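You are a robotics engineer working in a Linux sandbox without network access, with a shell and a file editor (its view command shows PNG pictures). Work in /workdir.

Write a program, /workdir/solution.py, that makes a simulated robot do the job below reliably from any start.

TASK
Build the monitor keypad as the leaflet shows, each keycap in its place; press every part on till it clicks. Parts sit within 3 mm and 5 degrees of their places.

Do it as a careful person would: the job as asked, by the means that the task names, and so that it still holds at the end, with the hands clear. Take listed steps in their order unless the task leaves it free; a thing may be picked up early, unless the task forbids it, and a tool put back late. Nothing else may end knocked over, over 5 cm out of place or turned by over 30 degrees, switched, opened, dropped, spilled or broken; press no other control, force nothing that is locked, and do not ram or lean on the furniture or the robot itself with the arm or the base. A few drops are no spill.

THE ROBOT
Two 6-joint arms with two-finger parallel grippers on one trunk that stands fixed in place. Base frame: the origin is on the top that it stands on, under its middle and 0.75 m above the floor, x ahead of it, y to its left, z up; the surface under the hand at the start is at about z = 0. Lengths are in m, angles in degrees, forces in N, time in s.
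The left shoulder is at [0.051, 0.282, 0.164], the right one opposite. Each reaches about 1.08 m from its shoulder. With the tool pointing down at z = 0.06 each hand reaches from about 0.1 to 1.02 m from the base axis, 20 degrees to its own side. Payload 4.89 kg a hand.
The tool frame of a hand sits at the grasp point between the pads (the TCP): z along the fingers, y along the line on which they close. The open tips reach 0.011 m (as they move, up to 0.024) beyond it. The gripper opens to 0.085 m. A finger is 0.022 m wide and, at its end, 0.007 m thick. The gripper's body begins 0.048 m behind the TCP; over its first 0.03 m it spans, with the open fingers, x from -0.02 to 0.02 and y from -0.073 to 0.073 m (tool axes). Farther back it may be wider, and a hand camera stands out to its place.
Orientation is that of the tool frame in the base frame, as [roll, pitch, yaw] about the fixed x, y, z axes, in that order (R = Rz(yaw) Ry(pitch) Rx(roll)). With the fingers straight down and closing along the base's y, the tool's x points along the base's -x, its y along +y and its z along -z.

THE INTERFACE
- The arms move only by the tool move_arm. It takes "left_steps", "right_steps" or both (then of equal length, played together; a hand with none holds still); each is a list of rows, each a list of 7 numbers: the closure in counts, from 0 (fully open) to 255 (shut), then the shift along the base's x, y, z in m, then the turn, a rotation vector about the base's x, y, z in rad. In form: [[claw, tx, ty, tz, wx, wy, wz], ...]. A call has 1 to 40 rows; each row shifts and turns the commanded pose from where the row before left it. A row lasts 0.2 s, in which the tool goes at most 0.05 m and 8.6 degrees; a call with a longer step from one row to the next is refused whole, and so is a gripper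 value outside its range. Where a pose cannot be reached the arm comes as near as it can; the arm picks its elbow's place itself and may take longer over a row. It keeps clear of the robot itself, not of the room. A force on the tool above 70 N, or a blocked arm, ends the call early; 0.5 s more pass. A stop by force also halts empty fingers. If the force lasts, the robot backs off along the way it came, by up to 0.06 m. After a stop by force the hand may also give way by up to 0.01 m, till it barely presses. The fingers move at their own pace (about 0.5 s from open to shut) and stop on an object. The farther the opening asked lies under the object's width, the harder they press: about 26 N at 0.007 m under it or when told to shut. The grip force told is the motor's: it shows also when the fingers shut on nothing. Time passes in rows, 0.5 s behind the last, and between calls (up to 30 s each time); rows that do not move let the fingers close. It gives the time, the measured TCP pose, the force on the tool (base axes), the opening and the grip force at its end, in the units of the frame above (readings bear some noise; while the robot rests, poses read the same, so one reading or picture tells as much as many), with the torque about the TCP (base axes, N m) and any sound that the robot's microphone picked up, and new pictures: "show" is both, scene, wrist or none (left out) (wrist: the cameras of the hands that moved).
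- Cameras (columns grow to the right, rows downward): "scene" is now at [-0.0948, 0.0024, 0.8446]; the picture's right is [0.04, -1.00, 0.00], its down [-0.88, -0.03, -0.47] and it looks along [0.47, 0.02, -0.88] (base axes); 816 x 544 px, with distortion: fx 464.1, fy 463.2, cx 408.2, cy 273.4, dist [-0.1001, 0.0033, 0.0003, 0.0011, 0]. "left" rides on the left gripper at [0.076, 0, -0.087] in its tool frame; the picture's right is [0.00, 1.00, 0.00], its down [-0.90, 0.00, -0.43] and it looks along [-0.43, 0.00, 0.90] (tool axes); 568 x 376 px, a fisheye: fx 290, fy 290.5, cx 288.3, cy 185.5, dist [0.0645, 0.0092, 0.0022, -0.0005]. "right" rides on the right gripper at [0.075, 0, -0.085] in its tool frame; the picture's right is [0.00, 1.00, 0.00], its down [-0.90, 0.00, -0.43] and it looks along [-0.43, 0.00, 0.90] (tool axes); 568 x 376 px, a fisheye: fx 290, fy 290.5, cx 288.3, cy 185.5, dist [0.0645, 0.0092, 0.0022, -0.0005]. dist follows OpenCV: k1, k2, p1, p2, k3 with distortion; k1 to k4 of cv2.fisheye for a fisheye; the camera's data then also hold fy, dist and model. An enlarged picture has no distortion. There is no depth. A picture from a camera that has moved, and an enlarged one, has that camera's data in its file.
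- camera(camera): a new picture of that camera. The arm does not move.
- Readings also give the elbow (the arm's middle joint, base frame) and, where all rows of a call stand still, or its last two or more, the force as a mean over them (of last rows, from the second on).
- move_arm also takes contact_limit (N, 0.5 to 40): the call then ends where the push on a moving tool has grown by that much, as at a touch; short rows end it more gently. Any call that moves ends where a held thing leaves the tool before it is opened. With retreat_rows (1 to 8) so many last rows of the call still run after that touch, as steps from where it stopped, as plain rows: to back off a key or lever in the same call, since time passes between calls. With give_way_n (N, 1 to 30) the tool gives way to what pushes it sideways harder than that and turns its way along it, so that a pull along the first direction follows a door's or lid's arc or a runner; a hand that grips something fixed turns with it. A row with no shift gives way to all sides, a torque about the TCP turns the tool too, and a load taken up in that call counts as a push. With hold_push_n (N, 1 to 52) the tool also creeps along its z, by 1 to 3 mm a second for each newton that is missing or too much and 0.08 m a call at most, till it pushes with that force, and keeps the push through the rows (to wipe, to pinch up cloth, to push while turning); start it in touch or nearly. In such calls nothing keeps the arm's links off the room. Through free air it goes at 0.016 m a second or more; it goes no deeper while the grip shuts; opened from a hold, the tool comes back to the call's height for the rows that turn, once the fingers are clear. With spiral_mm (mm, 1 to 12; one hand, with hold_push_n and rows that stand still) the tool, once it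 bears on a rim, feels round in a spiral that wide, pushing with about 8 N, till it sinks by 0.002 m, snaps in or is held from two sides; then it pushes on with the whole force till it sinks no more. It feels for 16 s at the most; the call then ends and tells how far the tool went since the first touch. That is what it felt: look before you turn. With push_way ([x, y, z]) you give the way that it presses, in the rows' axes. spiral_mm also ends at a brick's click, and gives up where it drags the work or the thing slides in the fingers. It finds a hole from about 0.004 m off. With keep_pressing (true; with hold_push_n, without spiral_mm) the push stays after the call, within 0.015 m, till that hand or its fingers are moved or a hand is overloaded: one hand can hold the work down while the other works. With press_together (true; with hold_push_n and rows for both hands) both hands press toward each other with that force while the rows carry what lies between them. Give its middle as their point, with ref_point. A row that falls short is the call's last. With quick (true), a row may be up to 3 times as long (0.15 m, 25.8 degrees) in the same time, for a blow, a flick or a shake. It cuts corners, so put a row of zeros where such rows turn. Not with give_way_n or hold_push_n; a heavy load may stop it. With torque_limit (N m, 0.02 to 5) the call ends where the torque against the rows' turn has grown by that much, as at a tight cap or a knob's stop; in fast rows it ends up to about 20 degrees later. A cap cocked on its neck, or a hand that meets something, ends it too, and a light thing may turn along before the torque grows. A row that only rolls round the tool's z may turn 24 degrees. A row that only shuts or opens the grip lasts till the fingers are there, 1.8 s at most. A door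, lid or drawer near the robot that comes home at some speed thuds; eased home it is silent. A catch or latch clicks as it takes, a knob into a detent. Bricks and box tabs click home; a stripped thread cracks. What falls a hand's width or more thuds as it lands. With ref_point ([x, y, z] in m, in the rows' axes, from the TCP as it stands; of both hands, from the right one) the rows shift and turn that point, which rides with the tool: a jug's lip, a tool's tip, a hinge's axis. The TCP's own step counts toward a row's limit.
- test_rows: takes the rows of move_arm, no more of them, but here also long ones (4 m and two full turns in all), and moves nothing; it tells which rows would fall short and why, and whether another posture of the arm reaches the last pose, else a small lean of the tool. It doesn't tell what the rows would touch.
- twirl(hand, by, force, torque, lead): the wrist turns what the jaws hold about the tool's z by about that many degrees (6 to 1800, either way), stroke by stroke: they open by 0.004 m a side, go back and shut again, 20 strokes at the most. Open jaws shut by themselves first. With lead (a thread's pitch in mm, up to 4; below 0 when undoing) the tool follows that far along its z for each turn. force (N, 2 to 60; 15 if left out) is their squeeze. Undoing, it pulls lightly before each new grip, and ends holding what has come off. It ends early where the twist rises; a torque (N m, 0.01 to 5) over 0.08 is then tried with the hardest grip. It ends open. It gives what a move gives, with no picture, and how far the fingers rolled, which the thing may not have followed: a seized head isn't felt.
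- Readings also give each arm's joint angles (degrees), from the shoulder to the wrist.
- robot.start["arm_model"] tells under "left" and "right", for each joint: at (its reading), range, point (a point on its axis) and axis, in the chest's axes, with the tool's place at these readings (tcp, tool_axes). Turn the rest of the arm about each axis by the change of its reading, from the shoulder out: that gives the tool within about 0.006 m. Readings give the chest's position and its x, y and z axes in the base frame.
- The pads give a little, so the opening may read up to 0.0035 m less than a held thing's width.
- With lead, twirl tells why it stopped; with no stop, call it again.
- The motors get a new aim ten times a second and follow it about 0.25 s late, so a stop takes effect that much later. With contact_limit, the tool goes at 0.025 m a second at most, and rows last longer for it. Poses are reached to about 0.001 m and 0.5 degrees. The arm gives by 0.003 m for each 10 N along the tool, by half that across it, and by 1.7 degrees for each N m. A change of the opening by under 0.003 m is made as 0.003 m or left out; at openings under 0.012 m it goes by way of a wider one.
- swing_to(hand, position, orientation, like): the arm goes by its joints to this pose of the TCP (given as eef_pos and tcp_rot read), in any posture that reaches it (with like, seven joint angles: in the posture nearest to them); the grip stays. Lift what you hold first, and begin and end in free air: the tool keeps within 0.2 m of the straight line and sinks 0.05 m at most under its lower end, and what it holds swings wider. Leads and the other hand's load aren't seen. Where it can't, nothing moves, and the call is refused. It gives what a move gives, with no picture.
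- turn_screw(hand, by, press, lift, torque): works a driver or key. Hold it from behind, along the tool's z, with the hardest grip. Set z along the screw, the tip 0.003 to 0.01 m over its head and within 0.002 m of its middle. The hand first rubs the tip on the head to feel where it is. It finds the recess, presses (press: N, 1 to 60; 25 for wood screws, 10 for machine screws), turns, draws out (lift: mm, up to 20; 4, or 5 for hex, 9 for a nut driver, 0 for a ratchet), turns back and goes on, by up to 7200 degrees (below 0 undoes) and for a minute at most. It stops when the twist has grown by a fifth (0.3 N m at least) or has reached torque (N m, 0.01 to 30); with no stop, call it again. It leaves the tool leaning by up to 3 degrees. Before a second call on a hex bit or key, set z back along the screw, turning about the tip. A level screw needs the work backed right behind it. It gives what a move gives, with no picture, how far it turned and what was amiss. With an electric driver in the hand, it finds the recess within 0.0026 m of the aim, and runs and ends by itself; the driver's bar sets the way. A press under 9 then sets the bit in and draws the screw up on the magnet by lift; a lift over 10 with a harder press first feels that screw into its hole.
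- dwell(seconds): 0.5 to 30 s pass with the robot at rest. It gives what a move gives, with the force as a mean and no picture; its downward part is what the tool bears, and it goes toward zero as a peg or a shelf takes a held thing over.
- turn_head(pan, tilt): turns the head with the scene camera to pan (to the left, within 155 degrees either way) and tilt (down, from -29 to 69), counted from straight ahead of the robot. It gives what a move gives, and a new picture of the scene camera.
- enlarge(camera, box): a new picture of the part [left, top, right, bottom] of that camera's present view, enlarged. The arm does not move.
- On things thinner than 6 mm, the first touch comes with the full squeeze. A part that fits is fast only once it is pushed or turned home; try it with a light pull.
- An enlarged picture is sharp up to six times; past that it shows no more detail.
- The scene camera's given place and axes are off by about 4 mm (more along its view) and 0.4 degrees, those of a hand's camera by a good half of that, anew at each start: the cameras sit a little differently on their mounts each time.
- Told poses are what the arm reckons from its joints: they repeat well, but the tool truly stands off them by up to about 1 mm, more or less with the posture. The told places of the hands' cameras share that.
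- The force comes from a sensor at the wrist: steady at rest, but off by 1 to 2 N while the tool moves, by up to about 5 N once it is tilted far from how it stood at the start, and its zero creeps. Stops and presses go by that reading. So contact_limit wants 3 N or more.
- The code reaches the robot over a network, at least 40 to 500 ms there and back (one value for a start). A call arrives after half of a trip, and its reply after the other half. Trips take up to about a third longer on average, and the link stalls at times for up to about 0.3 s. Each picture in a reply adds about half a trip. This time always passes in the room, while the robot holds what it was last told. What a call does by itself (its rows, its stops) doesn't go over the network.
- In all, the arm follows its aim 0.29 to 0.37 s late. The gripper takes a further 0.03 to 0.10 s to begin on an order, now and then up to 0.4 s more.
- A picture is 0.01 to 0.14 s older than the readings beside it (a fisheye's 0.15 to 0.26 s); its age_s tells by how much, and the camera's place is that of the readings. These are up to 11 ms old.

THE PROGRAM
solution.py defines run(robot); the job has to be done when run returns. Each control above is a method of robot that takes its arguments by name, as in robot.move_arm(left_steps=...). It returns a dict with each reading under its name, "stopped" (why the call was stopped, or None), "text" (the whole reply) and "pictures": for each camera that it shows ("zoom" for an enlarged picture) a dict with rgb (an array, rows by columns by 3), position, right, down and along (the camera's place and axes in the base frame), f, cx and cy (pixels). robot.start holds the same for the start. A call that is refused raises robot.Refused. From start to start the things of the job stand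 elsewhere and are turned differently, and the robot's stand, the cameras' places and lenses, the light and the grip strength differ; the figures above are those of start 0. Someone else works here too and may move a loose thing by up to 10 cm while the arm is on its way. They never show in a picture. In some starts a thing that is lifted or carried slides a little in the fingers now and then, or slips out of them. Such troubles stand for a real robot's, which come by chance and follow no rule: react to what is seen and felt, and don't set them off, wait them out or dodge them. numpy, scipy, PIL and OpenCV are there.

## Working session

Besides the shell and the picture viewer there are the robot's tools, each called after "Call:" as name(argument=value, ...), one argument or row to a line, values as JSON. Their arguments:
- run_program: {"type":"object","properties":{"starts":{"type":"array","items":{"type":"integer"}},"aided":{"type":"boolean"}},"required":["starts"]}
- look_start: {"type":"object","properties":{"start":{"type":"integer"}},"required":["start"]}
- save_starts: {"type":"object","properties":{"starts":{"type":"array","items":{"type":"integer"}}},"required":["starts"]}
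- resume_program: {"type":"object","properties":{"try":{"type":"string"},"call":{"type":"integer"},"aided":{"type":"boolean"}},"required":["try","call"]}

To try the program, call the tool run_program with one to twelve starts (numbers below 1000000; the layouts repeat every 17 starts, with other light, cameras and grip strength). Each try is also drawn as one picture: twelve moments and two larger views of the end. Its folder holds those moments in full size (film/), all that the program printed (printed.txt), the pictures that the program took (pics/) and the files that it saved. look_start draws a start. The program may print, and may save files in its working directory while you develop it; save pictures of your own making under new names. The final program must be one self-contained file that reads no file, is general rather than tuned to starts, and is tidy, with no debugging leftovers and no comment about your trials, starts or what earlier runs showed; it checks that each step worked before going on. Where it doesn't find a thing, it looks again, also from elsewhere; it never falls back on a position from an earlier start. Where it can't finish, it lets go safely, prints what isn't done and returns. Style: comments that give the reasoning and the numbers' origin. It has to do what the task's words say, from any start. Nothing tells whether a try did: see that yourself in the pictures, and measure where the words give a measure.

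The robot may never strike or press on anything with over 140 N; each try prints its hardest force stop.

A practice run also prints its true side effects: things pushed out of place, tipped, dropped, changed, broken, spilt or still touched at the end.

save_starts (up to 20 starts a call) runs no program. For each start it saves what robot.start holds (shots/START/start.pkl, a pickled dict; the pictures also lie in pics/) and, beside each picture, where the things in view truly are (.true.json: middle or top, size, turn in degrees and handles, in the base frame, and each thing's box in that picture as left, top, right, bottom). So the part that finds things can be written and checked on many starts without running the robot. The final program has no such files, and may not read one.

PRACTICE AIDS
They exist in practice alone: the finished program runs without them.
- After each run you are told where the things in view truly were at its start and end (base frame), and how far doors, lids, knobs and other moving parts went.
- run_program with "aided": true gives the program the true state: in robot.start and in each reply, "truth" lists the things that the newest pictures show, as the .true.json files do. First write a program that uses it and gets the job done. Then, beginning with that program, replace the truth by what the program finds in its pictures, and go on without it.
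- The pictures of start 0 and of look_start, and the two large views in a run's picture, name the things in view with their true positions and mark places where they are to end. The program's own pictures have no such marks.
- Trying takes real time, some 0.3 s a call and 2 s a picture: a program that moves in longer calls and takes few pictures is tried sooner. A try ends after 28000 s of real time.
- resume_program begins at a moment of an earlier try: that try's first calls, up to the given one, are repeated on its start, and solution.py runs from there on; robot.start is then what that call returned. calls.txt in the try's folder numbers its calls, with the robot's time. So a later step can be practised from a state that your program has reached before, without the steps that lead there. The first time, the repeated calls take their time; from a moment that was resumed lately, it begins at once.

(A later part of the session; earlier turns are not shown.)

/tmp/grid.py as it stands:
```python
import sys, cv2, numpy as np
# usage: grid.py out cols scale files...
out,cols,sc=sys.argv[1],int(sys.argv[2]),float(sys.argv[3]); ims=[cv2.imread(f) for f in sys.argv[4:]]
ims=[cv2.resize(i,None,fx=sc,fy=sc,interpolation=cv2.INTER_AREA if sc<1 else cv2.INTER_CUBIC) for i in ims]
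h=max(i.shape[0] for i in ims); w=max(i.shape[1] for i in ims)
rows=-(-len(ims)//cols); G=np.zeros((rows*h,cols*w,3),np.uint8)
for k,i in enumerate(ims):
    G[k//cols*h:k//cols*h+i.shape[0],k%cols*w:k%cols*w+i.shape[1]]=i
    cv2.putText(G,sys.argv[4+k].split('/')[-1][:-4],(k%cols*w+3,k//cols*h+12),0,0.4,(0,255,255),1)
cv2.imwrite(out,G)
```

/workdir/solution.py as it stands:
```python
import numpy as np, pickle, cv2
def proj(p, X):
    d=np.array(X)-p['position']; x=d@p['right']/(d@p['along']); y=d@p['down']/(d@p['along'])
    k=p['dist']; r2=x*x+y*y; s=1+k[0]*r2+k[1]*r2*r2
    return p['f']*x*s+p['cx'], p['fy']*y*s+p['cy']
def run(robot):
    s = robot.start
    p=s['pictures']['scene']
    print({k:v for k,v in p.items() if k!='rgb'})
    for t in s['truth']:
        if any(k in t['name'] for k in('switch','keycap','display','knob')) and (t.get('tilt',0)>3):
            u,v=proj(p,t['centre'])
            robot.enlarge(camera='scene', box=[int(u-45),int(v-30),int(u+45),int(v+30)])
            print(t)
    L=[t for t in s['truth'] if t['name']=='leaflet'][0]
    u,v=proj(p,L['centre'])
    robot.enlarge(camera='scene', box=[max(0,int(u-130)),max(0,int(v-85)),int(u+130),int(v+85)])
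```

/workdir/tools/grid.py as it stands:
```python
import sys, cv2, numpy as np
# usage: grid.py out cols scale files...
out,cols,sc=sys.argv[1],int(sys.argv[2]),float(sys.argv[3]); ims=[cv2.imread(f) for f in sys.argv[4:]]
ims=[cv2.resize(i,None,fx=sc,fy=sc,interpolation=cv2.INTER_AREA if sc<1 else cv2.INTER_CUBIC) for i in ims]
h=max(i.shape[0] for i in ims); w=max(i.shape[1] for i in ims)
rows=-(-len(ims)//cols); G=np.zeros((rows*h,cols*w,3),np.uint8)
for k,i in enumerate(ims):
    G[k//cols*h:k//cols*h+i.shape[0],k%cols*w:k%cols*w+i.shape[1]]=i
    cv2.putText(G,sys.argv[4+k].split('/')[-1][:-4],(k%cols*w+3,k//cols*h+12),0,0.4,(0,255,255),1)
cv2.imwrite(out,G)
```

View /tmp/a.png

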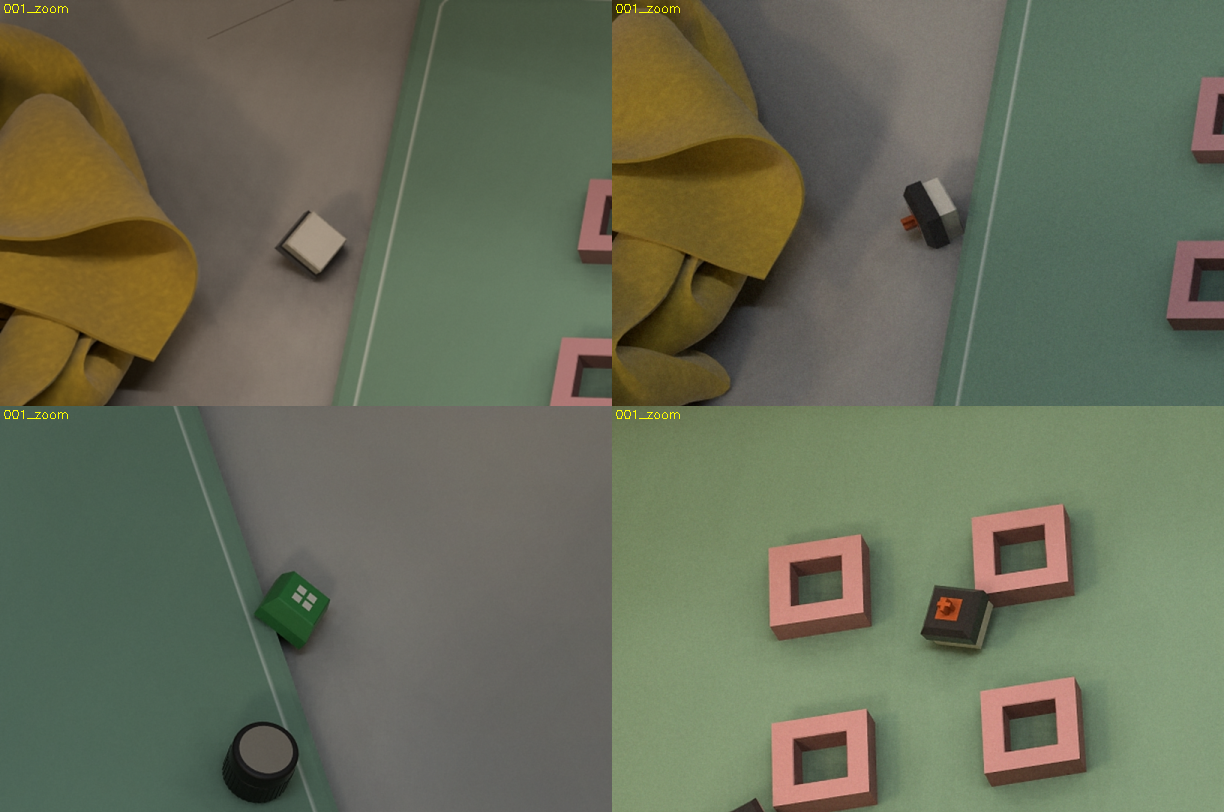

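View /tmp/b.png

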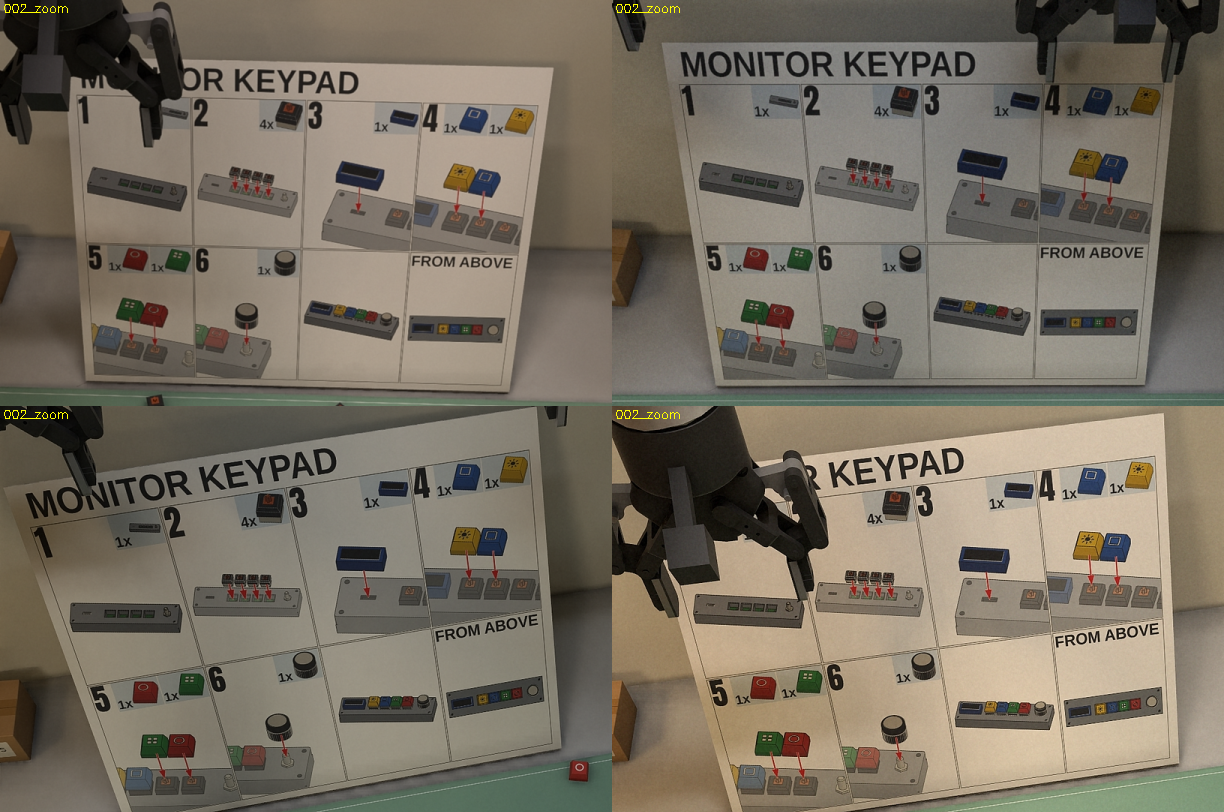

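```bash
cd /workdir; mkdir -p dev; cat > dev/base.py <<'EOF'
import numpy as np, cv2, pickle
from scipy.spatial.transform import Rotation as Rot
np.set_printoptions(precision=4, suppress=True, linewidth=200)
def down(yaw):
    """tool pointing down; yaw=0: tool x along base -x (camera toward the robot)"""
    return Rot.from_euler('z',yaw,degrees=True).as_matrix()@np.diag([-1.,1,-1])
class H:
    def __init__(s,robot):
        s.r=robot; s.last=robot.start; s.grip={'left':0,'right':0}
    def pose(s,h):
        return np.array(s.last[h+'_eef_pos']), Rot.from_euler('xyz',s.last[h+'_tcp_rot'],degrees=True).as_matrix()
    def move(s,h,rows,**k):
        s.last=s.r.move_arm(**{h+'_steps':[[float(x) for x in r] for r in rows]},**k); return s.last
    def goto(s,h,p=None,R=None,grip=None,step=0.04,still=1,**k):
        p0,R0=s.pose(h)
        if grip is not None: s.grip[h]=grip
        d=np.zeros(3) if p is None else np.array(p)-p0
        w=np.zeros(3) if R is None else Rot.from_matrix(R@R0.T).as_rotvec()
        n=int(max(1,np.ceil(np.linalg.norm(d)/step),np.ceil(np.degrees(np.linalg.norm(w))/8)))
        return s.move(h,[[s.grip[h],*(d/n),*(w/n)]]*n+[[s.grip[h],0,0,0,0,0,0]]*still,**k)
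    def rel(s,h,d,n=1,still=0,**k):
        return s.move(h,[[s.grip[h],*(np.array(d)/n),0,0,0]]*n+[[s.grip[h],0,0,0,0,0,0]]*still,**k)
    def jaw(s,h,g,**k):
        s.grip[h]=g
        return s.move(h,[[g,0,0,0,0,0,0]],**k)
    def st(s,h,tag=''):
        l=s.last
        ex={k:v for k,v in l.items() if not k.startswith(('left','right','chest','head')) and k not in('text','pictures','truth','time_s','arm_model') and v is not None}
        print(tag,'t=%.1f'%l['time_s'],l[h+'_eef_pos'],l[h+'_tcp_rot'],'F',l[h+'_wrist_force'],'w',l[h+'_grip_width'],l[h+'_gripper_force'],ex)
    def zoom(s,h,X,half=47):
        p,R=s.pose(h)
        c=s.r.start['pictures'][h]
        p0=np.array(s.r.start[h+'_eef_pos']);R0=Rot.from_euler('xyz',s.r.start[h+'_tcp_rot'],degrees=True).as_matrix()
        Xs=R0@(R.T@(np.array(X)-p))+p0
        d=Xs-c['position']; x,y,z=d@c['right'],d@c['down'],d@c['along']
        r=np.hypot(x,y); th=np.arctan2(r,z); k=c['dist']; td=th*(1+k[0]*th**2+k[1]*th**4+k[2]*th**6+k[3]*th**8)
        u=c['f']*td*x/r+c['cx']; v=c['fy']*td*y/r+c['cy']
        hv=half*376/568
        u=np.clip(u,half,568-half); v=np.clip(v,hv,376-hv)
        return s.r.enlarge(camera=h,box=[int(u-half),int(v-hv),int(u+half),int(v+hv)])
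def truth(robot,key):
    return [t for t in robot.start['truth'] if key in t['name']]
EOF
cat > dev/e1.py <<'EOF'
def run(robot):
    h=H(robot); 
    case=np.array(truth(robot,'case')[0]['centre'])
    h.goto('left',[0.4,0.25,0.3]); h.st('left')
    h.goto('right',[0.4,-0.25,0.3]); h.st('right')
    print(h.last['text'])
    for g in (0,50,100,150,170,180,190,200,210,220,230,255,0):
        h.jaw('left',g); h.st('left',g)
    h.goto('right',[0.3,-0.35,0.2])
    h.goto('left',[case[0]+0.02,case[1],0.10],down(0),show='both'); h.st('left'); print(h.last['text'])
    print({k:v for k,v in h.last['pictures']['left'].items() if k!='rgb'})
    for dy in (0.055,0,-0.06):
        r=h.zoom('left',case+[0,dy,0],half=70)
    print(r['text']); print({k:v for k,v in r['pictures']['zoom'].items() if k!='rgb'})
    h.goto('left',[case[0],case[1],0.10],down(-90),show='both'); h.st('left');print(h.last['text'])
    for key,hand in (('switch','left'),('display','left'),('yellow key','right'),('knob','right')):
        t=truth(robot,key); t=t[2] if len(t)>1 else t[0]
        c=np.array(t['centre'])
        if hand=='right' and key!='knob':
            h.goto('left',[0.3,0.3,0.2],down(0))
        yaw=(t['yaw']+45)%90-45
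        for y in (yaw,yaw-90 if hand=='left' else yaw+90):
            h.goto(hand,c+[0,0,0.09],down(y)); h.goto(hand,c+[0,0,0.03],down(y),show='wrist'); h.st(hand,key)
            h.zoom(hand,c)
            h.goto(hand,c+[0,0,0.09])
EOF
cat dev/base.py dev/e1.py > solution.py
```

```text
(no output)
```

Call:
run_program(
  starts=[0],
  aided=true,
)

```text
start 0: the program ran to its end; ended at 78 s after 54 calls; force stops 0; side effects: none; picture: runs/004_start0/film.png
truly, at the start (base frame, m): black key switch middle [0.472, 0.247, 0.015], turned 97.0 degrees; black key switch middle [0.477, 0.101, 0.015], turned -78.0 degrees; black key switch middle [0.229, 0.026, 0.015], turned -125.0 degrees; black key switch middle [0.291, 0.17, 0.015], turned 18.0 degrees; yellow keycap middle [0.253, -0.217, 0.012], turned -117.0 degrees; blue keycap middle [0.425, -0.115, 0.012], turned 30.0 degrees; green keycap middle [0.428, -0.25, 0.012], turned -95.0 degrees; red keycap middle [0.301, -0.136, 0.012], turned -76.0 degrees; blue display module middle [0.24, 0.117, 0.015], turned -38.0 degrees; black volume knob middle [0.304, -0.295, 0.015], turned -38.0 degrees; bezel clips carton middle [0.638, 0.345, 0.021], turned -96.0 degrees; leaflet middle [0.6, 0.009, 0.133], turned -89.0 degrees; hinges carton middle [0.628, 0.465, 0.026], turned -93.0 degrees; feet carton middle [0.638, -0.435, 0.025], turned -83.0 degrees; yellow cloth middle [0.354, 0.422, 0.022], its own corners [[0.244, 0.391, 0.001], [0.368, 0.385, 0.001], [0.398, 0.502, 0.001], [0.325, 0.368, 0.022]], 18% lying open; grey keypad case middle [0.328, -0.005, 0.022], turned -90.0 degrees
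truly, at the end (base frame, m): black key switch middle [0.472, 0.247, 0.015], turned 97.0 degrees; black key switch middle [0.477, 0.101, 0.015], turned -78.0 degrees; black key switch middle [0.229, 0.026, 0.015], turned -125.0 degrees; black key switch middle [0.291, 0.17, 0.015], turned 18.0 degrees; yellow keycap middle [0.253, -0.217, 0.012], turned -117.0 degrees; blue keycap middle [0.425, -0.115, 0.012], turned 30.0 degrees; green keycap middle [0.428, -0.25, 0.012], turned -95.0 degrees; red keycap middle [0.301, -0.136, 0.012], turned -76.0 degrees; blue display module middle [0.24, 0.117, 0.015], turned -38.0 degrees; black volume knob middle [0.304, -0.295, 0.015], turned -38.0 degrees; yellow cloth middle [0.354, 0.422, 0.022], its own corners [[0.244, 0.391, 0.001], [0.368, 0.385, 0.001], [0.398, 0.502, 0.001], [0.325, 0.368, 0.022]], 18% lying open; grey keypad case middle [0.328, -0.005, 0.022], turned -90.0 degrees; green kit board middle [0.328, -0.005, 0.008], turned -90.0 degrees; feet carton middle [0.638, -0.435, 0.025], turned -83.0 degrees; bezel clips carton middle [0.638, 0.345, 0.021], turned -96.0 degrees; hinges carton middle [0.628, 0.465, 0.026], turned -93.0 degrees

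right_elbow: [-0.2051, -0.337, 0.4859]
left joints allow a turn about the tool's z of: [210.0, -130.0]
chest position: [0.0, 0.0002, 0.1641]
chest axes: [[1.0, -0.0001, 0.0], [0.0001, 1.0, 0.0], [0.0, 0.0, 1.0]]
head pan, tilt: [2.1, 61.7]
{'position': array([ 0.2714, -0.0056,  0.1862]), 'right': array([0.0001, 1.    , 0.0014]), 'down': array([ 0.903 , -0.0007,  0.4296]), 'along': array([ 0.4296,  0.0012, -0.903 ]), 'f': 290.0, 'cx': 288.3, 'cy': 185.5, 'fy': 290.5, 'dist': array([ 0.0645,  0.0092,  0.0022, -0.0005]), 'model': 'fisheye', 'age_s': 0.183}
3.55 times; it has an f, cx and cy of its own
{'position': array([ 0.2712, -0.0054,  0.1861]), 'right': array([0.    , 1.    , 0.0003]), 'down': array([ 0.9029, -0.0001,  0.4297]), 'along': array([ 0.4297,  0.0002, -0.9029]), 'f': 1029.4, 'cx': 661.6, 'cy': 411.4, 'age_s': 0.182}
 t=27.3 [0.328, -0.0048, 0.0993] [-180.0, 0.1, 89.9] F [0.3, 0.2, -0.6] w 0.0852 0.0 {}
time_s: 27.3
left_eef_pos: [0.328, -0.0048, 0.0993]
left_tcp_rot: [-180.0, 0.1, 89.9]
left_wrist_force: [0.3, 0.2, -0.6]
left_torque: [-0.04, 0.04, -0.01]
left_grip_width: 0.0852
left_gripper_force: 0.0
left_joint angles: [42.2, 10.1, 0.0, 117.8, 128.0, 89.9, -47.9]
left_elbow: [0.1109, 0.3649, 0.5819]
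right_eef_pos: [0.3003, -0.349, 0.2005]
right_tcp_rot: [180.0, -0.1, 180.0]
right_wrist_force: [0.3, 0.0, 0.0]
right_torque: [0.01, 0.06, 0.02]
right_grip_width: 0.0852
right_gripper_force: 0.2
right_joint angles: [-15.9, -40.8, 0.0, 137.1, 96.3, 90.0, -15.9]
right_elbow: [-0.2051, -0.337, 0.4859]
left joints allow a turn about the tool's z of: [120.0, -220.0]
chest position: [0.0, 0.0002, 0.1641]
chest axes: [[1.0, 0.0, 0.0], [0.0, 1.0, 0.0], [0.0, 0.0, 1.0]]
head pan, tilt: [2.1, 61.7]
switch t=31.0 [0.2294, 0.0254, 0.0446] [-179.7, -0.2, 145.2] F [-0.1, 0.1, -0.4] w 0.0852 0.1 {}
switch t=37.1 [0.2291, 0.0261, 0.0448] [-180.0, -0.1, 55.1] F [0.2, 0.4, 0.2] w 0.0852 0.0 {}
display t=43.0 [0.2402, 0.1178, 0.0452] [-179.9, 0.2, 142.0] F [0.3, 0.3, -0.2] w 0.0852 0.1 {}
display t=49.1 [0.2396, 0.118, 0.0453] [179.8, -0.4, 51.7] F [0.1, -0.4, 0.3] w 0.0852 0.1 {}
yellow key t=58.1 [0.253, -0.2174, 0.0418] [-179.9, -0.1, 153.1] F [-0.3, -0.8, 0.2] w 0.0852 0.0 {}
yellow key t=64.2 [0.2528, -0.2174, 0.0422] [-179.9, 0.0, -116.8] F [-0.8, -0.1, 0.7] w 0.0852 0.1 {}
knob t=70.5 [0.3033, -0.2955, 0.0449] [179.8, 0.2, 142.0] F [0.1, -0.7, 0.2] w 0.0852 0.1 {}
knob t=76.7 [0.3036, -0.2954, 0.045] [-179.8, -0.4, -128.1] F [-0.1, -0.3, 0.3] w 0.0852 0.1 {}
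```

```bash
cd /workdir; grep 't=' runs/004_start0/printed.txt | head -16; ls runs/004_start0/pics | grep png | tr '\n' ' '; cd runs/004_start0/pics; python3 /workdir/tools/grid.py /tmp/a.png 2 0.9 001_left.png 002_zoom.png 003_zoom.png 004_zoom.png
```

```text
 t=1.7 [0.4, 0.25, 0.3003] [180.0, 0.1, 180.0] F [0.4, 0.3, -0.1] w 0.0852 0.1 {}
 t=3.2 [0.3995, -0.2504, 0.2996] [180.0, 0.0, 180.0] F [0.6, 0.1, -0.1] w 0.0852 0.0 {}
0 t=4.2 [0.3998, 0.2499, 0.3003] [180.0, 0.0, 180.0] F [0.5, 0.4, -0.3] w 0.0852 0.0 {}
50 t=5.3 [0.3998, 0.2499, 0.3003] [180.0, 0.0, 180.0] F [0.2, 0.3, -0.3] w 0.0684 0.0 {}
100 t=6.4 [0.3998, 0.2499, 0.3003] [180.0, 0.0, 180.0] F [0.0, 0.3, -0.3] w 0.0524 0.1 {}
150 t=7.5 [0.3998, 0.2499, 0.3003] [180.0, 0.0, 180.0] F [0.2, 0.4, -0.3] w 0.0352 0.1 {}
170 t=8.8 [0.3998, 0.2499, 0.3003] [180.0, 0.0, 180.0] F [0.3, 0.4, -0.4] w 0.0284 0.0 {}
180 t=9.7 [0.3998, 0.2499, 0.3002] [180.0, 0.0, 180.0] F [0.3, 0.1, -0.4] w 0.0252 0.1 {}
190 t=10.6 [0.3998, 0.2499, 0.3003] [180.0, 0.0, 180.0] F [0.1, 0.3, -0.4] w 0.0212 0.0 {}
200 t=12.2 [0.3998, 0.2499, 0.3003] [180.0, 0.0, 180.0] F [0.2, 0.2, -0.3] w 0.0184 0.0 {}
210 t=13.1 [0.3998, 0.2499, 0.3003] [180.0, 0.0, 180.0] F [0.2, 0.4, -0.3] w 0.0152 0.1 {}
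220 t=14.7 [0.3998, 0.2499, 0.3003] [180.0, 0.0, 180.0] F [0.3, 0.4, -0.3] w 0.0112 0.2 {}
230 t=16.2 [0.3998, 0.2499, 0.3003] [180.0, 0.0, 180.0] F [0.1, 0.1, -0.4] w 0.0088 0.0 {}
255 t=17.4 [0.3998, 0.2499, 0.3003] [180.0, 0.0, 180.0] F [0.2, 0.3, -0.4] w 0.0 20.9 {}
0 t=18.9 [0.3998, 0.2499, 0.3002] [180.0, 0.0, 180.0] F [0.3, 0.3, -0.3] w 0.0852 0.0 {}
 t=23.5 [0.3474, -0.0047, 0.0996] [180.0, 0.0, 180.0] F [0.2, 0.0, 0.4] w 0.0852 0.1 {}
000_left.png 000_right.png 000_scene.png 020_left.png 020_scene.png 021_zoom.png 022_zoom.png 023_zoom.png 024_left.png 024_scene.png 026_left.png 027_zoom.png 031_left.png 032_zoom.png 036_left.png 037_zoom.png 041_left.png 042_zoom.png 048_right.png 049_zoom.png 053_right.png 054_zoom.png 058_right.png 059_zoom.png 063_right.png 064_zoom.png [ WARN:0@0.009] global loadsave.cpp:275 findDecoder imread_('001_left.png'): can't open/read file: check file path/integrity
[ WARN:0@0.009] global loadsave.cpp:275 findDecoder imread_('002_zoom.png'): can't open/read file: check file path/integrity
[ WARN:0@0.009] global loadsave.cpp:275 findDecoder imread_('003_zoom.png'): can't open/read file: check file path/integrity
[ WARN:0@0.009] global loadsave.cpp:275 findDecoder imread_('004_zoom.png'): can't open/read file: check file path/integrity
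Traceback (most recent call last):
  File "/workdir/tools/grid.py", line 4, in <module>
    ims=[cv2.resize(i,None,fx=sc,fy=sc,interpolation=cv2.INTER_AREA if sc<1 else cv2.INTER_CUBIC) for i in ims]
         ~~~~~~~~~~^^^^^^^^^^^^^^^^^^^^^^^^^^^^^^^^^^^^^^^^^^^^^^^^^^^^^^^^^^^^^^^^^^^^^^^^^^^^^^
cv2.error: OpenCV(4.12.0) /io/opencv/modules/imgproc/src/resize.cpp:4208: error: (-215:Assertion failed) !ssize.empty() in function 'resize'
```

```bash
cd /workdir/runs/004_start0/pics; python3 /workdir/tools/grid.py /tmp/a.png 2 0.85 020_left.png 021_zoom.png 022_zoom.png 023_zoom.png; python3 /workdir/tools/grid.py /tmp/b.png 3 0.6 027_zoom.png 032_zoom.png 037_zoom.png 049_zoom.png 054_zoom.png 059_zoom.png; cat 027_zoom.json
```

```text
{"position": [0.167, 0.0675, 0.1315], "right": [0.571, 0.8209, -0.0039], "down": [0.7438, -0.5152, 0.4259], "along": [0.3476, -0.2461, -0.9048], "f": 1713.4, "cx": 266.9, "cy": 51.9, "age_s": 0.178}
```

View /tmp/a.png

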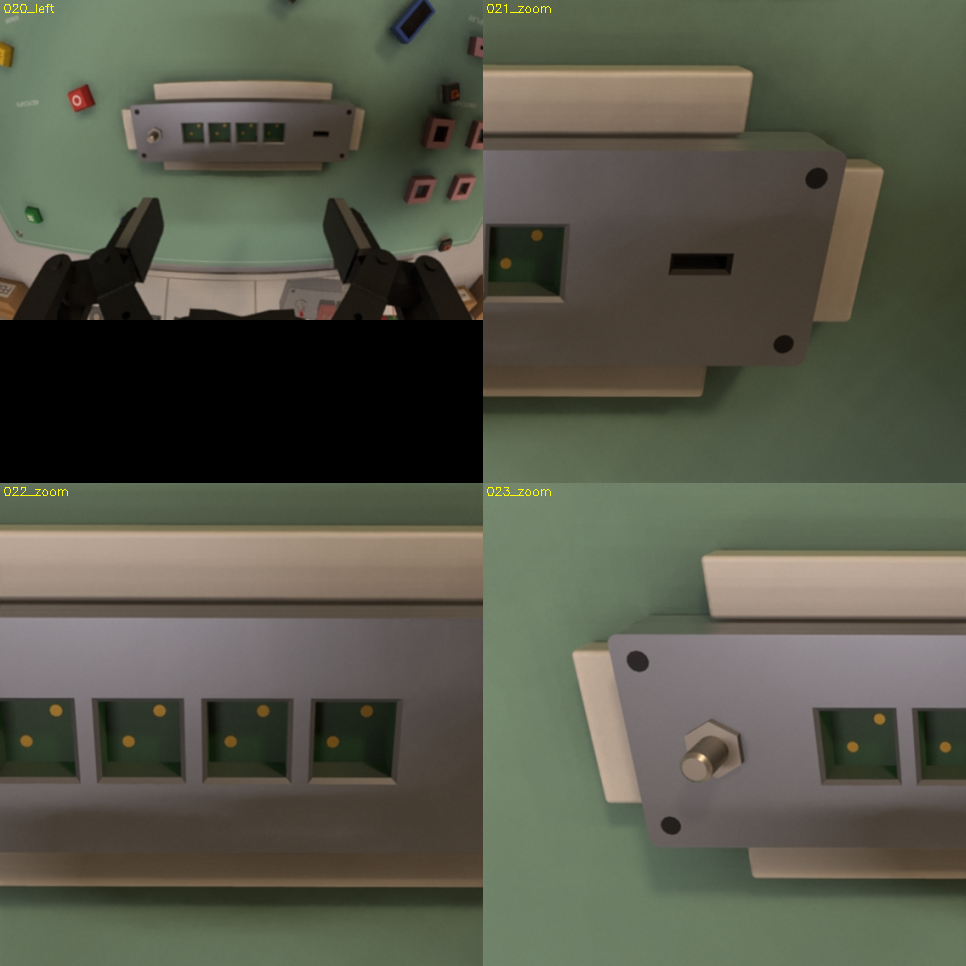

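View /tmp/b.png

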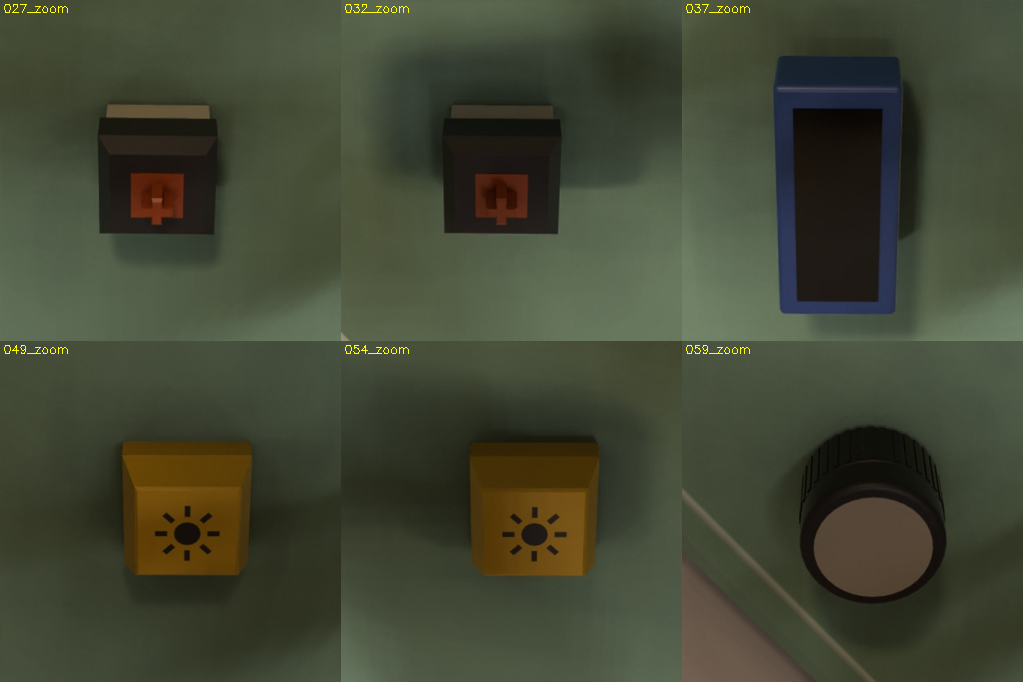

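```bash
cd /workdir; cat > dev/e2.py <<'EOF'
def campose(robot,hand):
    c=robot.start['pictures'][hand]
    p0=np.array(robot.start[hand+'_eef_pos']);R0=Rot.from_euler('xyz',robot.start[hand+'_tcp_rot'],degrees=True).as_matrix()
    return R0.T@(c['position']-p0), R0.T@np.array([c['right'],c['down'],c['along']]).T
def run(robot):
    h=H(robot)
    h.goto('left',[0.4,0.25,0.3]); h.goto('right',[0.4,-0.25,0.3])
    h.goto('left',[0.33,0.2,0.2]); h.goto('right',[0.33,-0.3,0.25])
    # touch the mat with shut fingers and at 16, 30 mm
    for g in (255,207,165):
        h.goto('left',[0.40,0.06,0.05],down(0),grip=g); h.jaw('left',g)
        h.rel('left',[0,0,-0.03],n=15,contact_limit=3); h.st('left','touch')
        h.rel('left',[0,0,0]); h.st('left','rest')
        h.rel('left',[0,0,0.01]); h.st('left','up 10')
    ct,cR=campose(robot,'right')
    P=np.array([0.33,0.03,0.22])
    Rc=np.array([[1,0,0],[0,0,-1],[0,1,0]]).T   # right=+x, down=-z, along=+y
    Rc=np.array([[-1,0,0],[0,0,1],[0,1,0]]).T
    Rt=Rc@cR.T
    pt=P+[0,-0.2,-0.02]-Rt@ct
    print(pt,Rt)
    h.goto('left',[0.33,0.2,0.2])
    h.goto('right',None,down(90))
    h.goto('right',pt,Rt); h.st('right')
    for key in ('switch','display','blue key','knob'):
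        t=truth(robot,key); t=t[2] if len(t)>1 else t[0]
        c=np.array(t['centre'])
        yaw=(t['yaw']+45)%90-45
        if key in('blue key','knob'):
            h.goto('right',pt+[0,-0.35,0.05])
        if key=='knob':
            h.goto('right',pt+[0.0,-0.5,0.2]); 
        h.goto('left',[c[0],c[1],0.10],down(yaw),grip=130)
        h.goto('left',[c[0],c[1],0.007+0.024+(0.007 if key in('switch','display') else 0.001)],step=0.02); 
        h.jaw('left',255); h.st('left',key)
        h.goto('left',[c[0],c[1],0.15]); h.goto('left',P,down(-90)); h.st('left',key)
        h.zoom('left',P+[0,0,-0.02],half=60)
        h.goto('right',pt); h.goto('right',pt)
        h.zoom('right',P+[0,0,-0.02]); h.st('left'); h.st('right')
        h.goto('left',P,down(0)); h.zoom('right',P+[0,0,-0.02]); h.st('left')
        h.goto('left',P,down(-90))
        Rx=Rot.from_euler('x',-60,degrees=True).as_matrix()@down(-90)
        h.goto('left',P+[0,0.03,-0.01],Rx); h.zoom('right',P+[0,0.01,-0.02]); h.st('left')
        h.goto('left',P,down(-90))
        if key in('blue key','knob'):
            h.goto('right',pt+[0,-0.35,0.05])
        if key=='knob':
            h.goto('right',pt+[0.0,-0.5,0.2]); 
        h.goto('left',[c[0],c[1],0.10],down(yaw))
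        h.goto('left',[c[0],c[1],0.007+0.024+(0.007 if key in('switch','display') else 0.001)],step=0.02); 
        h.jaw('left',130); h.goto('left',[c[0],c[1],0.12])
EOF
cat dev/base.py dev/e2.py > solution.py
```

```text
(no output)
```

Call:
run_program(
  starts=[0],
  aided=true,
)

```text
start 0: the program ran to its end; ended at 178 s after 104 calls; force stops 0; side effects: pressed on wallx- with the arm or base; picture: runs/005_start0/film.png
truly, at the start (base frame, m): black key switch middle [0.472, 0.247, 0.015], turned 97.0 degrees; black key switch middle [0.477, 0.101, 0.015], turned -78.0 degrees; black key switch middle [0.229, 0.026, 0.015], turned -125.0 degrees; black key switch middle [0.291, 0.17, 0.015], turned 18.0 degrees; yellow keycap middle [0.253, -0.217, 0.012], turned -117.0 degrees; blue keycap middle [0.425, -0.115, 0.012], turned 30.0 degrees; green keycap middle [0.428, -0.25, 0.012], turned -95.0 degrees; red keycap middle [0.301, -0.136, 0.012], turned -76.0 degrees; blue display module middle [0.24, 0.117, 0.015], turned -38.0 degrees; black volume knob middle [0.304, -0.295, 0.015], turned -38.0 degrees; bezel clips carton middle [0.638, 0.345, 0.021], turned -96.0 degrees; leaflet middle [0.6, 0.009, 0.133], turned -89.0 degrees; hinges carton middle [0.628, 0.465, 0.026], turned -93.0 degrees; feet carton middle [0.638, -0.435, 0.025], turned -83.0 degrees; yellow cloth middle [0.354, 0.422, 0.022], its own corners [[0.244, 0.391, 0.001], [0.368, 0.385, 0.001], [0.398, 0.502, 0.001], [0.325, 0.368, 0.022]], 18% lying open; grey keypad case middle [0.328, -0.005, 0.022], turned -90.0 degrees
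truly, at the end (base frame, m): black key switch middle [0.472, 0.247, 0.015], turned 97.0 degrees; black key switch middle [0.477, 0.101, 0.015], turned -78.0 degrees; black key switch middle [0.229, 0.026, 0.015], turned -125.0 degrees; black key switch middle [0.291, 0.17, 0.015], turned 18.0 degrees; yellow keycap middle [0.253, -0.217, 0.012], turned -117.0 degrees; blue keycap middle [0.425, -0.115, 0.012], turned 30.0 degrees; green keycap middle [0.428, -0.25, 0.012], turned -95.0 degrees; red keycap middle [0.301, -0.136, 0.012], turned -75.0 degrees; blue display module middle [0.241, 0.116, 0.015], turned -38.0 degrees; black volume knob middle [0.304, -0.295, 0.015], turned -38.0 degrees; grey keypad case middle [0.328, -0.005, 0.022], turned -90.0 degrees; green kit board middle [0.328, -0.005, 0.008], turned -90.0 degrees; feet carton middle [0.638, -0.435, 0.025], turned -83.0 degrees; ribbons carton middle [0.618, -0.555, 0.025], turned -88.0 degrees; leaflet middle [0.6, 0.009, 0.133], turned -89.0 degrees
 {}
display t=71.3 [0.2391, 0.1179, 0.038] [-179.8, -0.2, 142.1] F [0.6, 0.5, 0.7] w 0.016 25.9 {}
display t=75.1 [0.33, 0.0298, 0.2199] [179.9, 0.3, 90.2] F [-0.2, 0.2, -0.1] w 0.016 25.9 {}
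 t=77.5 [0.33, 0.0299, 0.2199] [179.8, 0.3, 90.2] F [0.1, 0.2, -0.3] w 0.016 25.9 {}
 t=77.5 [0.3299, -0.0613, 0.2312] [-179.2, 64.5, -89.3] F [-0.1, -5.0, -1.5] w 0.0852 0.0 {}
 t=80.9 [0.33, 0.03, 0.22] [180.0, -0.3, 179.6] F [0.6, 0.4, 0.7] w 0.016 25.8 {}
 t=86.9 [0.3305, 0.0604, 0.2107] [179.4, 60.0, 89.5] F [0.7, 2.6, -1.6] w 0.016 26.0 {}
blue key t=105.7 [0.4249, -0.1147, 0.0334] [180.0, 0.2, -149.8] F [-0.2, -0.8, 2.4] w 0.018 26.3 {'hardest press of base, trunk or arm so far': '297 N', 'stops so far': 1}
blue key t=111.3 [0.3291, 0.0303, 0.2199] [-179.7, -0.3, 90.0] F [0.5, -0.3, 0.2] w 0.018 26.0 {'hardest press of base, trunk or arm so far': '297 N', 'stops so far': 1}
 t=114.9 [0.3293, 0.0303, 0.2201] [-179.7, -0.3, 90.0] F [0.4, -0.3, 0.1] w 0.018 25.8 {'hardest press of base, trunk or arm so far': '297 N', 'stops so far': 1}
 t=114.9 [0.3303, -0.0604, 0.2316] [-178.8, 64.3, -88.8] F [0.1, -5.0, -1.1] w 0.0852 0.2 {'hardest press of base, trunk or arm so far': '297 N', 'stops so far': 1}
 t=118.3 [0.3301, 0.0305, 0.2196] [179.6, -0.1, 179.7] F [0.2, 0.1, 0.3] w 0.018 26.2 {'hardest press of base, trunk or arm so far': '297 N', 'stops so far': 1}
 t=124.3 [0.3306, 0.0598, 0.2094] [179.3, 60.0, 89.2] F [0.6, 2.6, -1.2] w 0.0176 26.3 {'hardest press of base, trunk or arm so far': '297 N', 'stops so far': 1}
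knob t=147.0 [0.3115, -0.2828, 0.1009] [-180.0, 0.3, 146.7] F [0.7, 0.5, 0.1] w 0.0 20.5 {'hardest press of base, trunk or arm so far': '297 N', 'stops so far': 4}
knob t=151.1 [0.3277, 0.0283, 0.2223] [177.8, 0.1, 90.1] F [0.4, -0.1, 0.4] w 0.0 20.4 {'hardest press of base, trunk or arm so far': '297 N', 'stops so far': 4}
 t=154.6 [0.3278, 0.0281, 0.2223] [177.8, 0.0, 90.2] F [0.5, -0.2, 0.2] w 0.0 20.6 {'hardest press of base, trunk or arm so far': '297 N', 'stops so far': 4}
 t=154.6 [0.3305, -0.0608, 0.231] [-178.0, 64.2, -88.2] F [0.1, -5.3, -1.2] w 0.0852 0.1 {'hardest press of base, trunk or arm so far': '297 N', 'stops so far': 4}
 t=158.0 [0.3307, 0.0302, 0.2201] [180.0, -0.3, 179.8] F [0.3, -0.2, 0.4] w 0.0 20.9 {'hardest press of base, trunk or arm so far': '297 N', 'stops so far': 4}
 t=164.0 [0.3304, 0.0603, 0.2111] [-179.7, 60.1, 90.2] F [0.5, 2.4, -1.2] w 0.0 20.5 {'hardest press of base, trunk or arm so far': '297 N', 'stops so far': 4}
```

View /workdir/runs/005_start0/film.png

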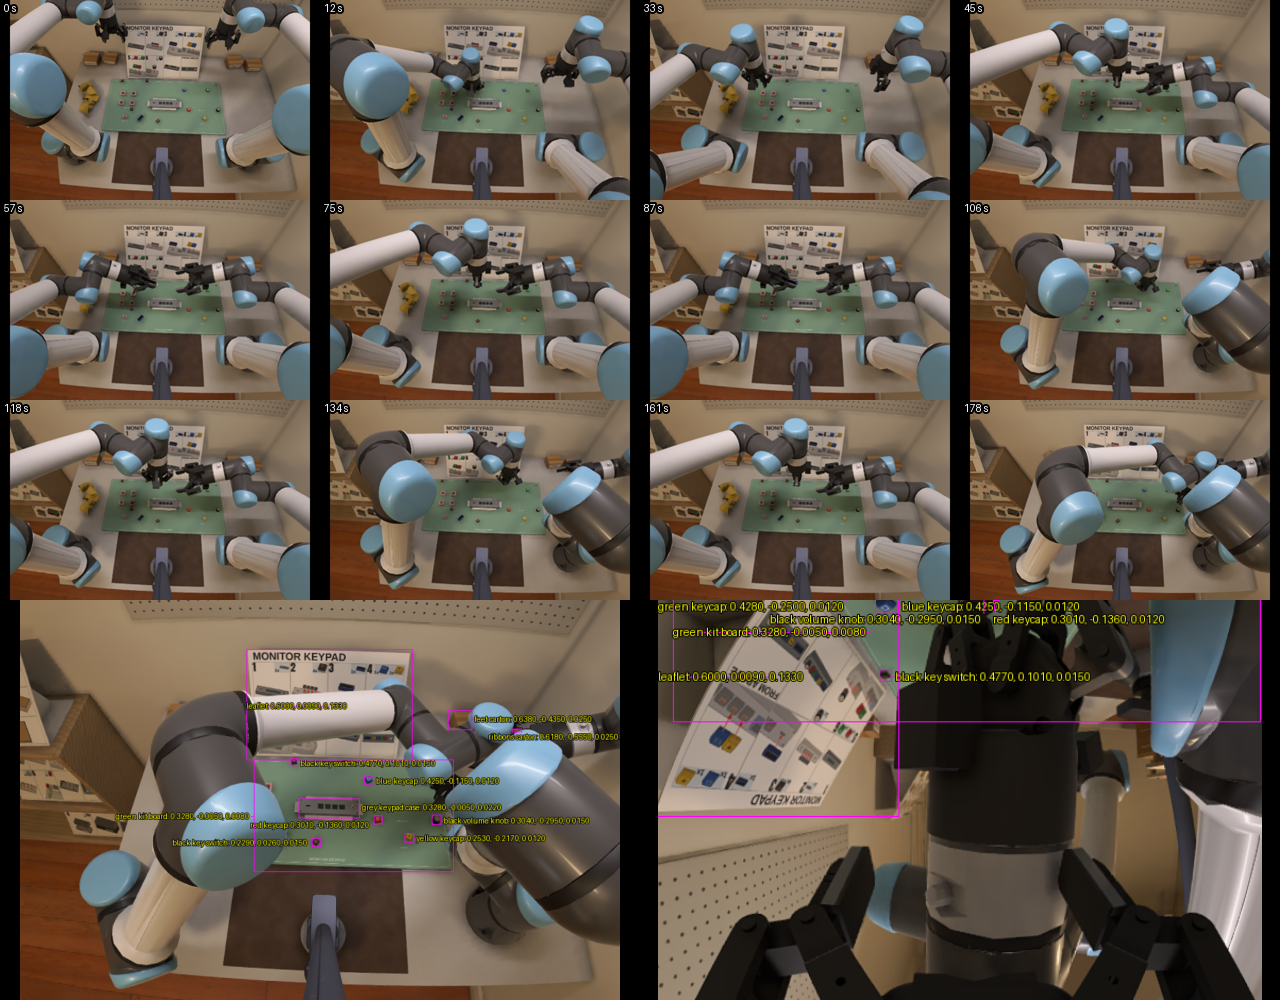

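```bash
cd /workdir; head -22 runs/005_start0/printed.txt; cd runs/005_start0/pics; ls *zoom.png | tr '\n' ' '; python3 /workdir/tools/grid.py /tmp/a.png 4 0.55 $(ls *zoom.png | head -12); cut -c1-200 ../calls.txt | sed -n '58,66p'
```

```text
touch t=12.5 [0.4001, 0.0593, 0.0311] [180.0, 0.1, 180.0] F [0.1, -0.3, 1.0] w 0.0 16.2 {'stopped': "stopped in row 12 (left hand): the force on the tool changed by as much as was asked; the commanded pose now lies on the row's line, as far along as the tool got", 'stopped in row 12 (left hand)': "the force on the tool changed by as much as was asked; the commanded pose now lies on the row's line, as far along as the tool got"}
rest t=13.4 [0.4001, 0.0593, 0.0311] [180.0, 0.1, 180.0] F [0.0, -0.3, 0.8] w 0.0 16.0 {}
up 10 t=14.3 [0.4001, 0.0595, 0.0414] [180.0, 0.2, 180.0] F [0.6, 0.2, -0.2] w 0.0 20.8 {}
touch t=19.2 [0.4002, 0.0604, 0.0314] [-180.0, -0.4, -180.0] F [0.5, 0.0, 1.2] w 0.016 0.1 {'stopped': "stopped in row 11 (left hand): the force on the tool changed by as much as was asked; the commanded pose now lies on the row's line, as far along as the tool got", 'stopped in row 11 (left hand)': "the force on the tool changed by as much as was asked; the commanded pose now lies on the row's line, as far along as the tool got"}
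rest t=20.2 [0.4002, 0.0604, 0.0314] [-180.0, -0.4, -180.0] F [0.6, 0.0, 0.4] w 0.016 0.0 {}
up 10 t=21.1 [0.3998, 0.0602, 0.0415] [-179.9, -0.3, 180.0] F [0.4, -0.1, 0.0] w 0.016 0.1 {}
touch t=26.1 [0.4003, 0.0595, 0.0308] [-180.0, 0.1, 180.0] F [-0.3, 0.0, 0.6] w 0.03 0.1 {'stopped': "stopped in row 12 (left hand): the force on the tool changed by as much as was asked; the commanded pose now lies on the row's line, as far along as the tool got", 'stopped in row 12 (left hand)': "the force on the tool changed by as much as was asked; the commanded pose now lies on the row's line, as far along as the tool got"}
rest t=27.0 [0.4003, 0.0594, 0.0308] [-180.0, 0.1, 180.0] F [-0.1, -0.2, 0.4] w 0.03 0.1 {}
up 10 t=27.9 [0.3998, 0.0599, 0.0409] [-180.0, 0.2, 180.0] F [0.0, 0.1, -0.1] w 0.03 0.1 {}
[ 0.33   -0.0608  0.2309] [[ 0.0005 -1.      0.0008]
 [-0.43    0.0006  0.9029]
 [-0.9029 -0.0008 -0.43  ]]
 t=36.1 [0.3299, -0.0614, 0.2317] [-179.1, 64.5, -89.3] F [0.0, -5.2, -1.2] w 0.0852 0.1 {}
switch t=41.2 [0.2296, 0.0263, 0.0383] [179.9, 0.1, 144.9] F [-0.5, -0.2, 0.2] w 0.0156 25.9 {}
switch t=45.1 [0.3303, 0.0301, 0.2188] [-179.8, 0.0, 90.4] F [0.1, 0.4, -0.1] w 0.0156 25.7 {}
 t=47.5 [0.3302, 0.0301, 0.2189] [-179.8, 0.0, 90.4] F [0.1, 0.4, 0.0] w 0.0156 25.4 {}
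 t=47.5 [0.3306, -0.0602, 0.2305] [-179.2, 64.5, -89.4] F [-0.3, -5.1, -1.5] w 0.0852 0.0 {}
 t=51.0 [0.33, 0.0299, 0.2203] [179.9, -0.3, 179.6] F [0.3, 0.0, 0.1] w 0.0156 25.4 {}
 t=56.9 [0.3305, 0.0605, 0.2102] [179.6, 60.1, 90.0] F [0.6, 3.5, -0.6] w 0.0156 26.0 {}
display t=71.3 [0.2391, 0.1179, 0.038] [-179.8, -0.2, 142.1] F [0.6, 0.5, 0.7] w 0.016 25.9 {}
display t=75.1 [0.33, 0.0298, 0.2199] [179.9, 0.3, 90.2] F [-0.2, 0.2, -0.1] w 0.016 25.9 {}
 t=77.5 [0.33, 0.0299, 0.2199] [179.8, 0.3, 90.2] F [0.1, 0.2, -0.3] w 0.016 25.9 {}
035_zoom.png 038_zoom.png 041_zoom.png 045_zoom.png 059_zoom.png 062_zoom.png 065_zoom.png 069_zoom.png 085_zoom.png 088_zoom.png 091_zoom.png 094_zoom.png 112_zoom.png 115_zoom.png 117_zoom.png 121_zoom.png 58 93.5 s move_arm
59 94.7 s move_arm
60 96.2 s move_arm
61 99.3 s move_arm
62 102.0 s move_arm
63 103.8 s move_arm
64 105.7 s move_arm
65 107.2 s move_arm
66 111.3 s move_arm
```

View /tmp/a.png

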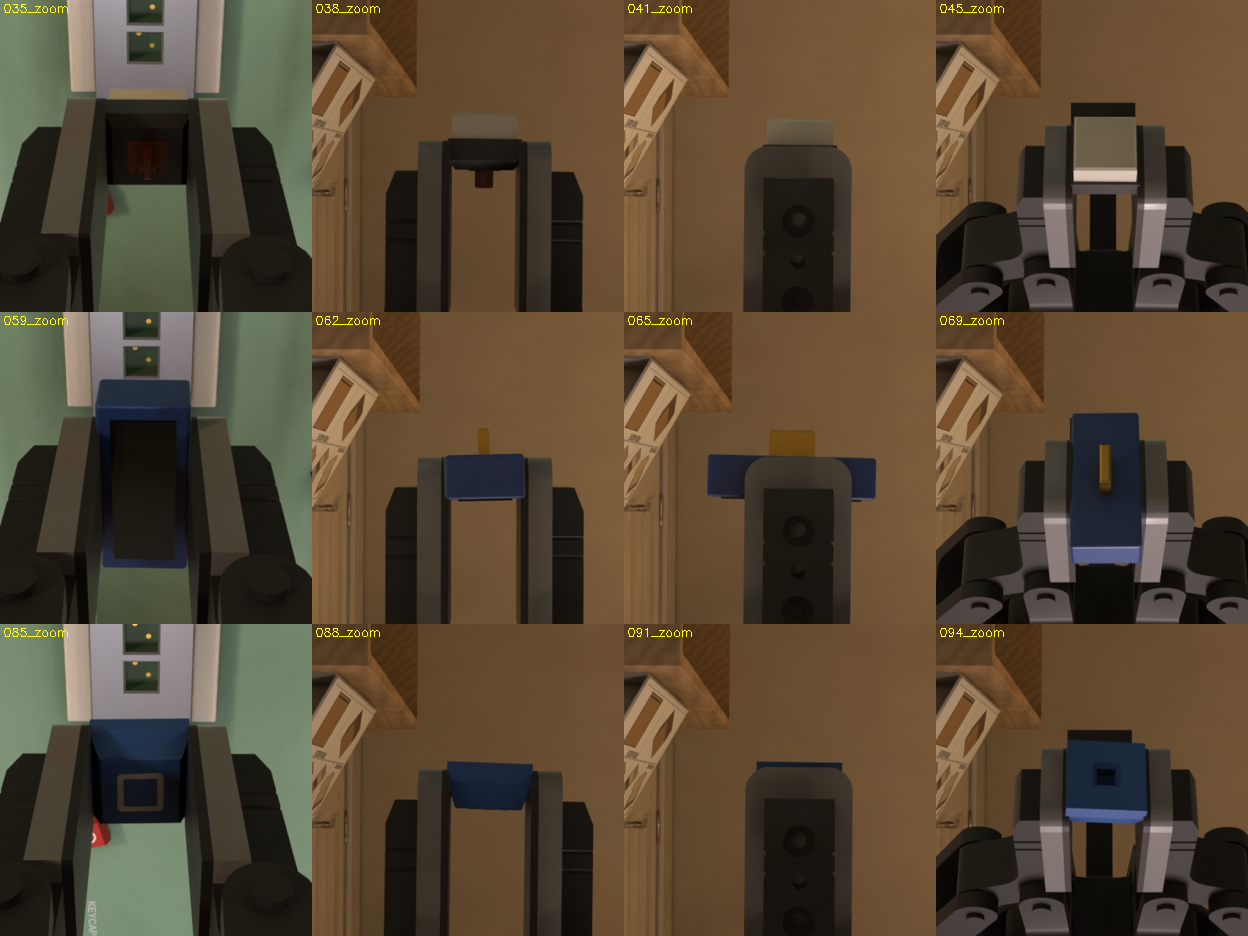

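```bash
cd /workdir; cat > /tmp/m.py <<'EOF'
import cv2, json, numpy as np
D='runs/005_start0/pics/'
out=[]
for n,dist in (('038',0.2-0.007),('062',0.2-0.018),('065',0.2-0.008),('088',0.2-0.009),('094',0.2),('069',0.2)):
    im=cv2.imread(D+n+'_zoom.png').astype(np.float32); j=json.load(open(D+n+'_zoom.json'))
    s=j['f']/dist/1000  # px per mm
    k=10/s
    M=np.array([[k,0,210-k*312],[0,k,150-k*275]])
    o=cv2.warpAffine(im,M,(420,320),flags=cv2.INTER_CUBIC)
    o=np.clip(255*(np.clip(o,0,255)/140)**0.7,0,255).astype(np.uint8)
    for x in range(0,420,10): cv2.line(o,(x,0),(x,8 if x%50 else 16),(255,255,255),1)
    for y in range(0,320,10): cv2.line(o,(0,y),(8 if y%50 else 16,y),(255,255,255),1)
    out.append(o); print(n,j['position'],s)
cv2.imwrite('/tmp/a.png',np.vstack([np.hstack(out[:3]),np.hstack(out[3:])]))
EOF
python3 /tmp/m.py
```

```text
038 [0.3304, -0.1693, 0.1994] 8.986528497409326
062 [0.3298, -0.1703, 0.2002] 9.52967032967033
065 [0.3298, -0.1703, 0.2002] 9.033333333333333
088 [0.3308, -0.1694, 0.2008] 9.08062827225131
094 [0.3308, -0.1694, 0.2008] 8.672
069 [0.3298, -0.1703, 0.2002] 8.672
```

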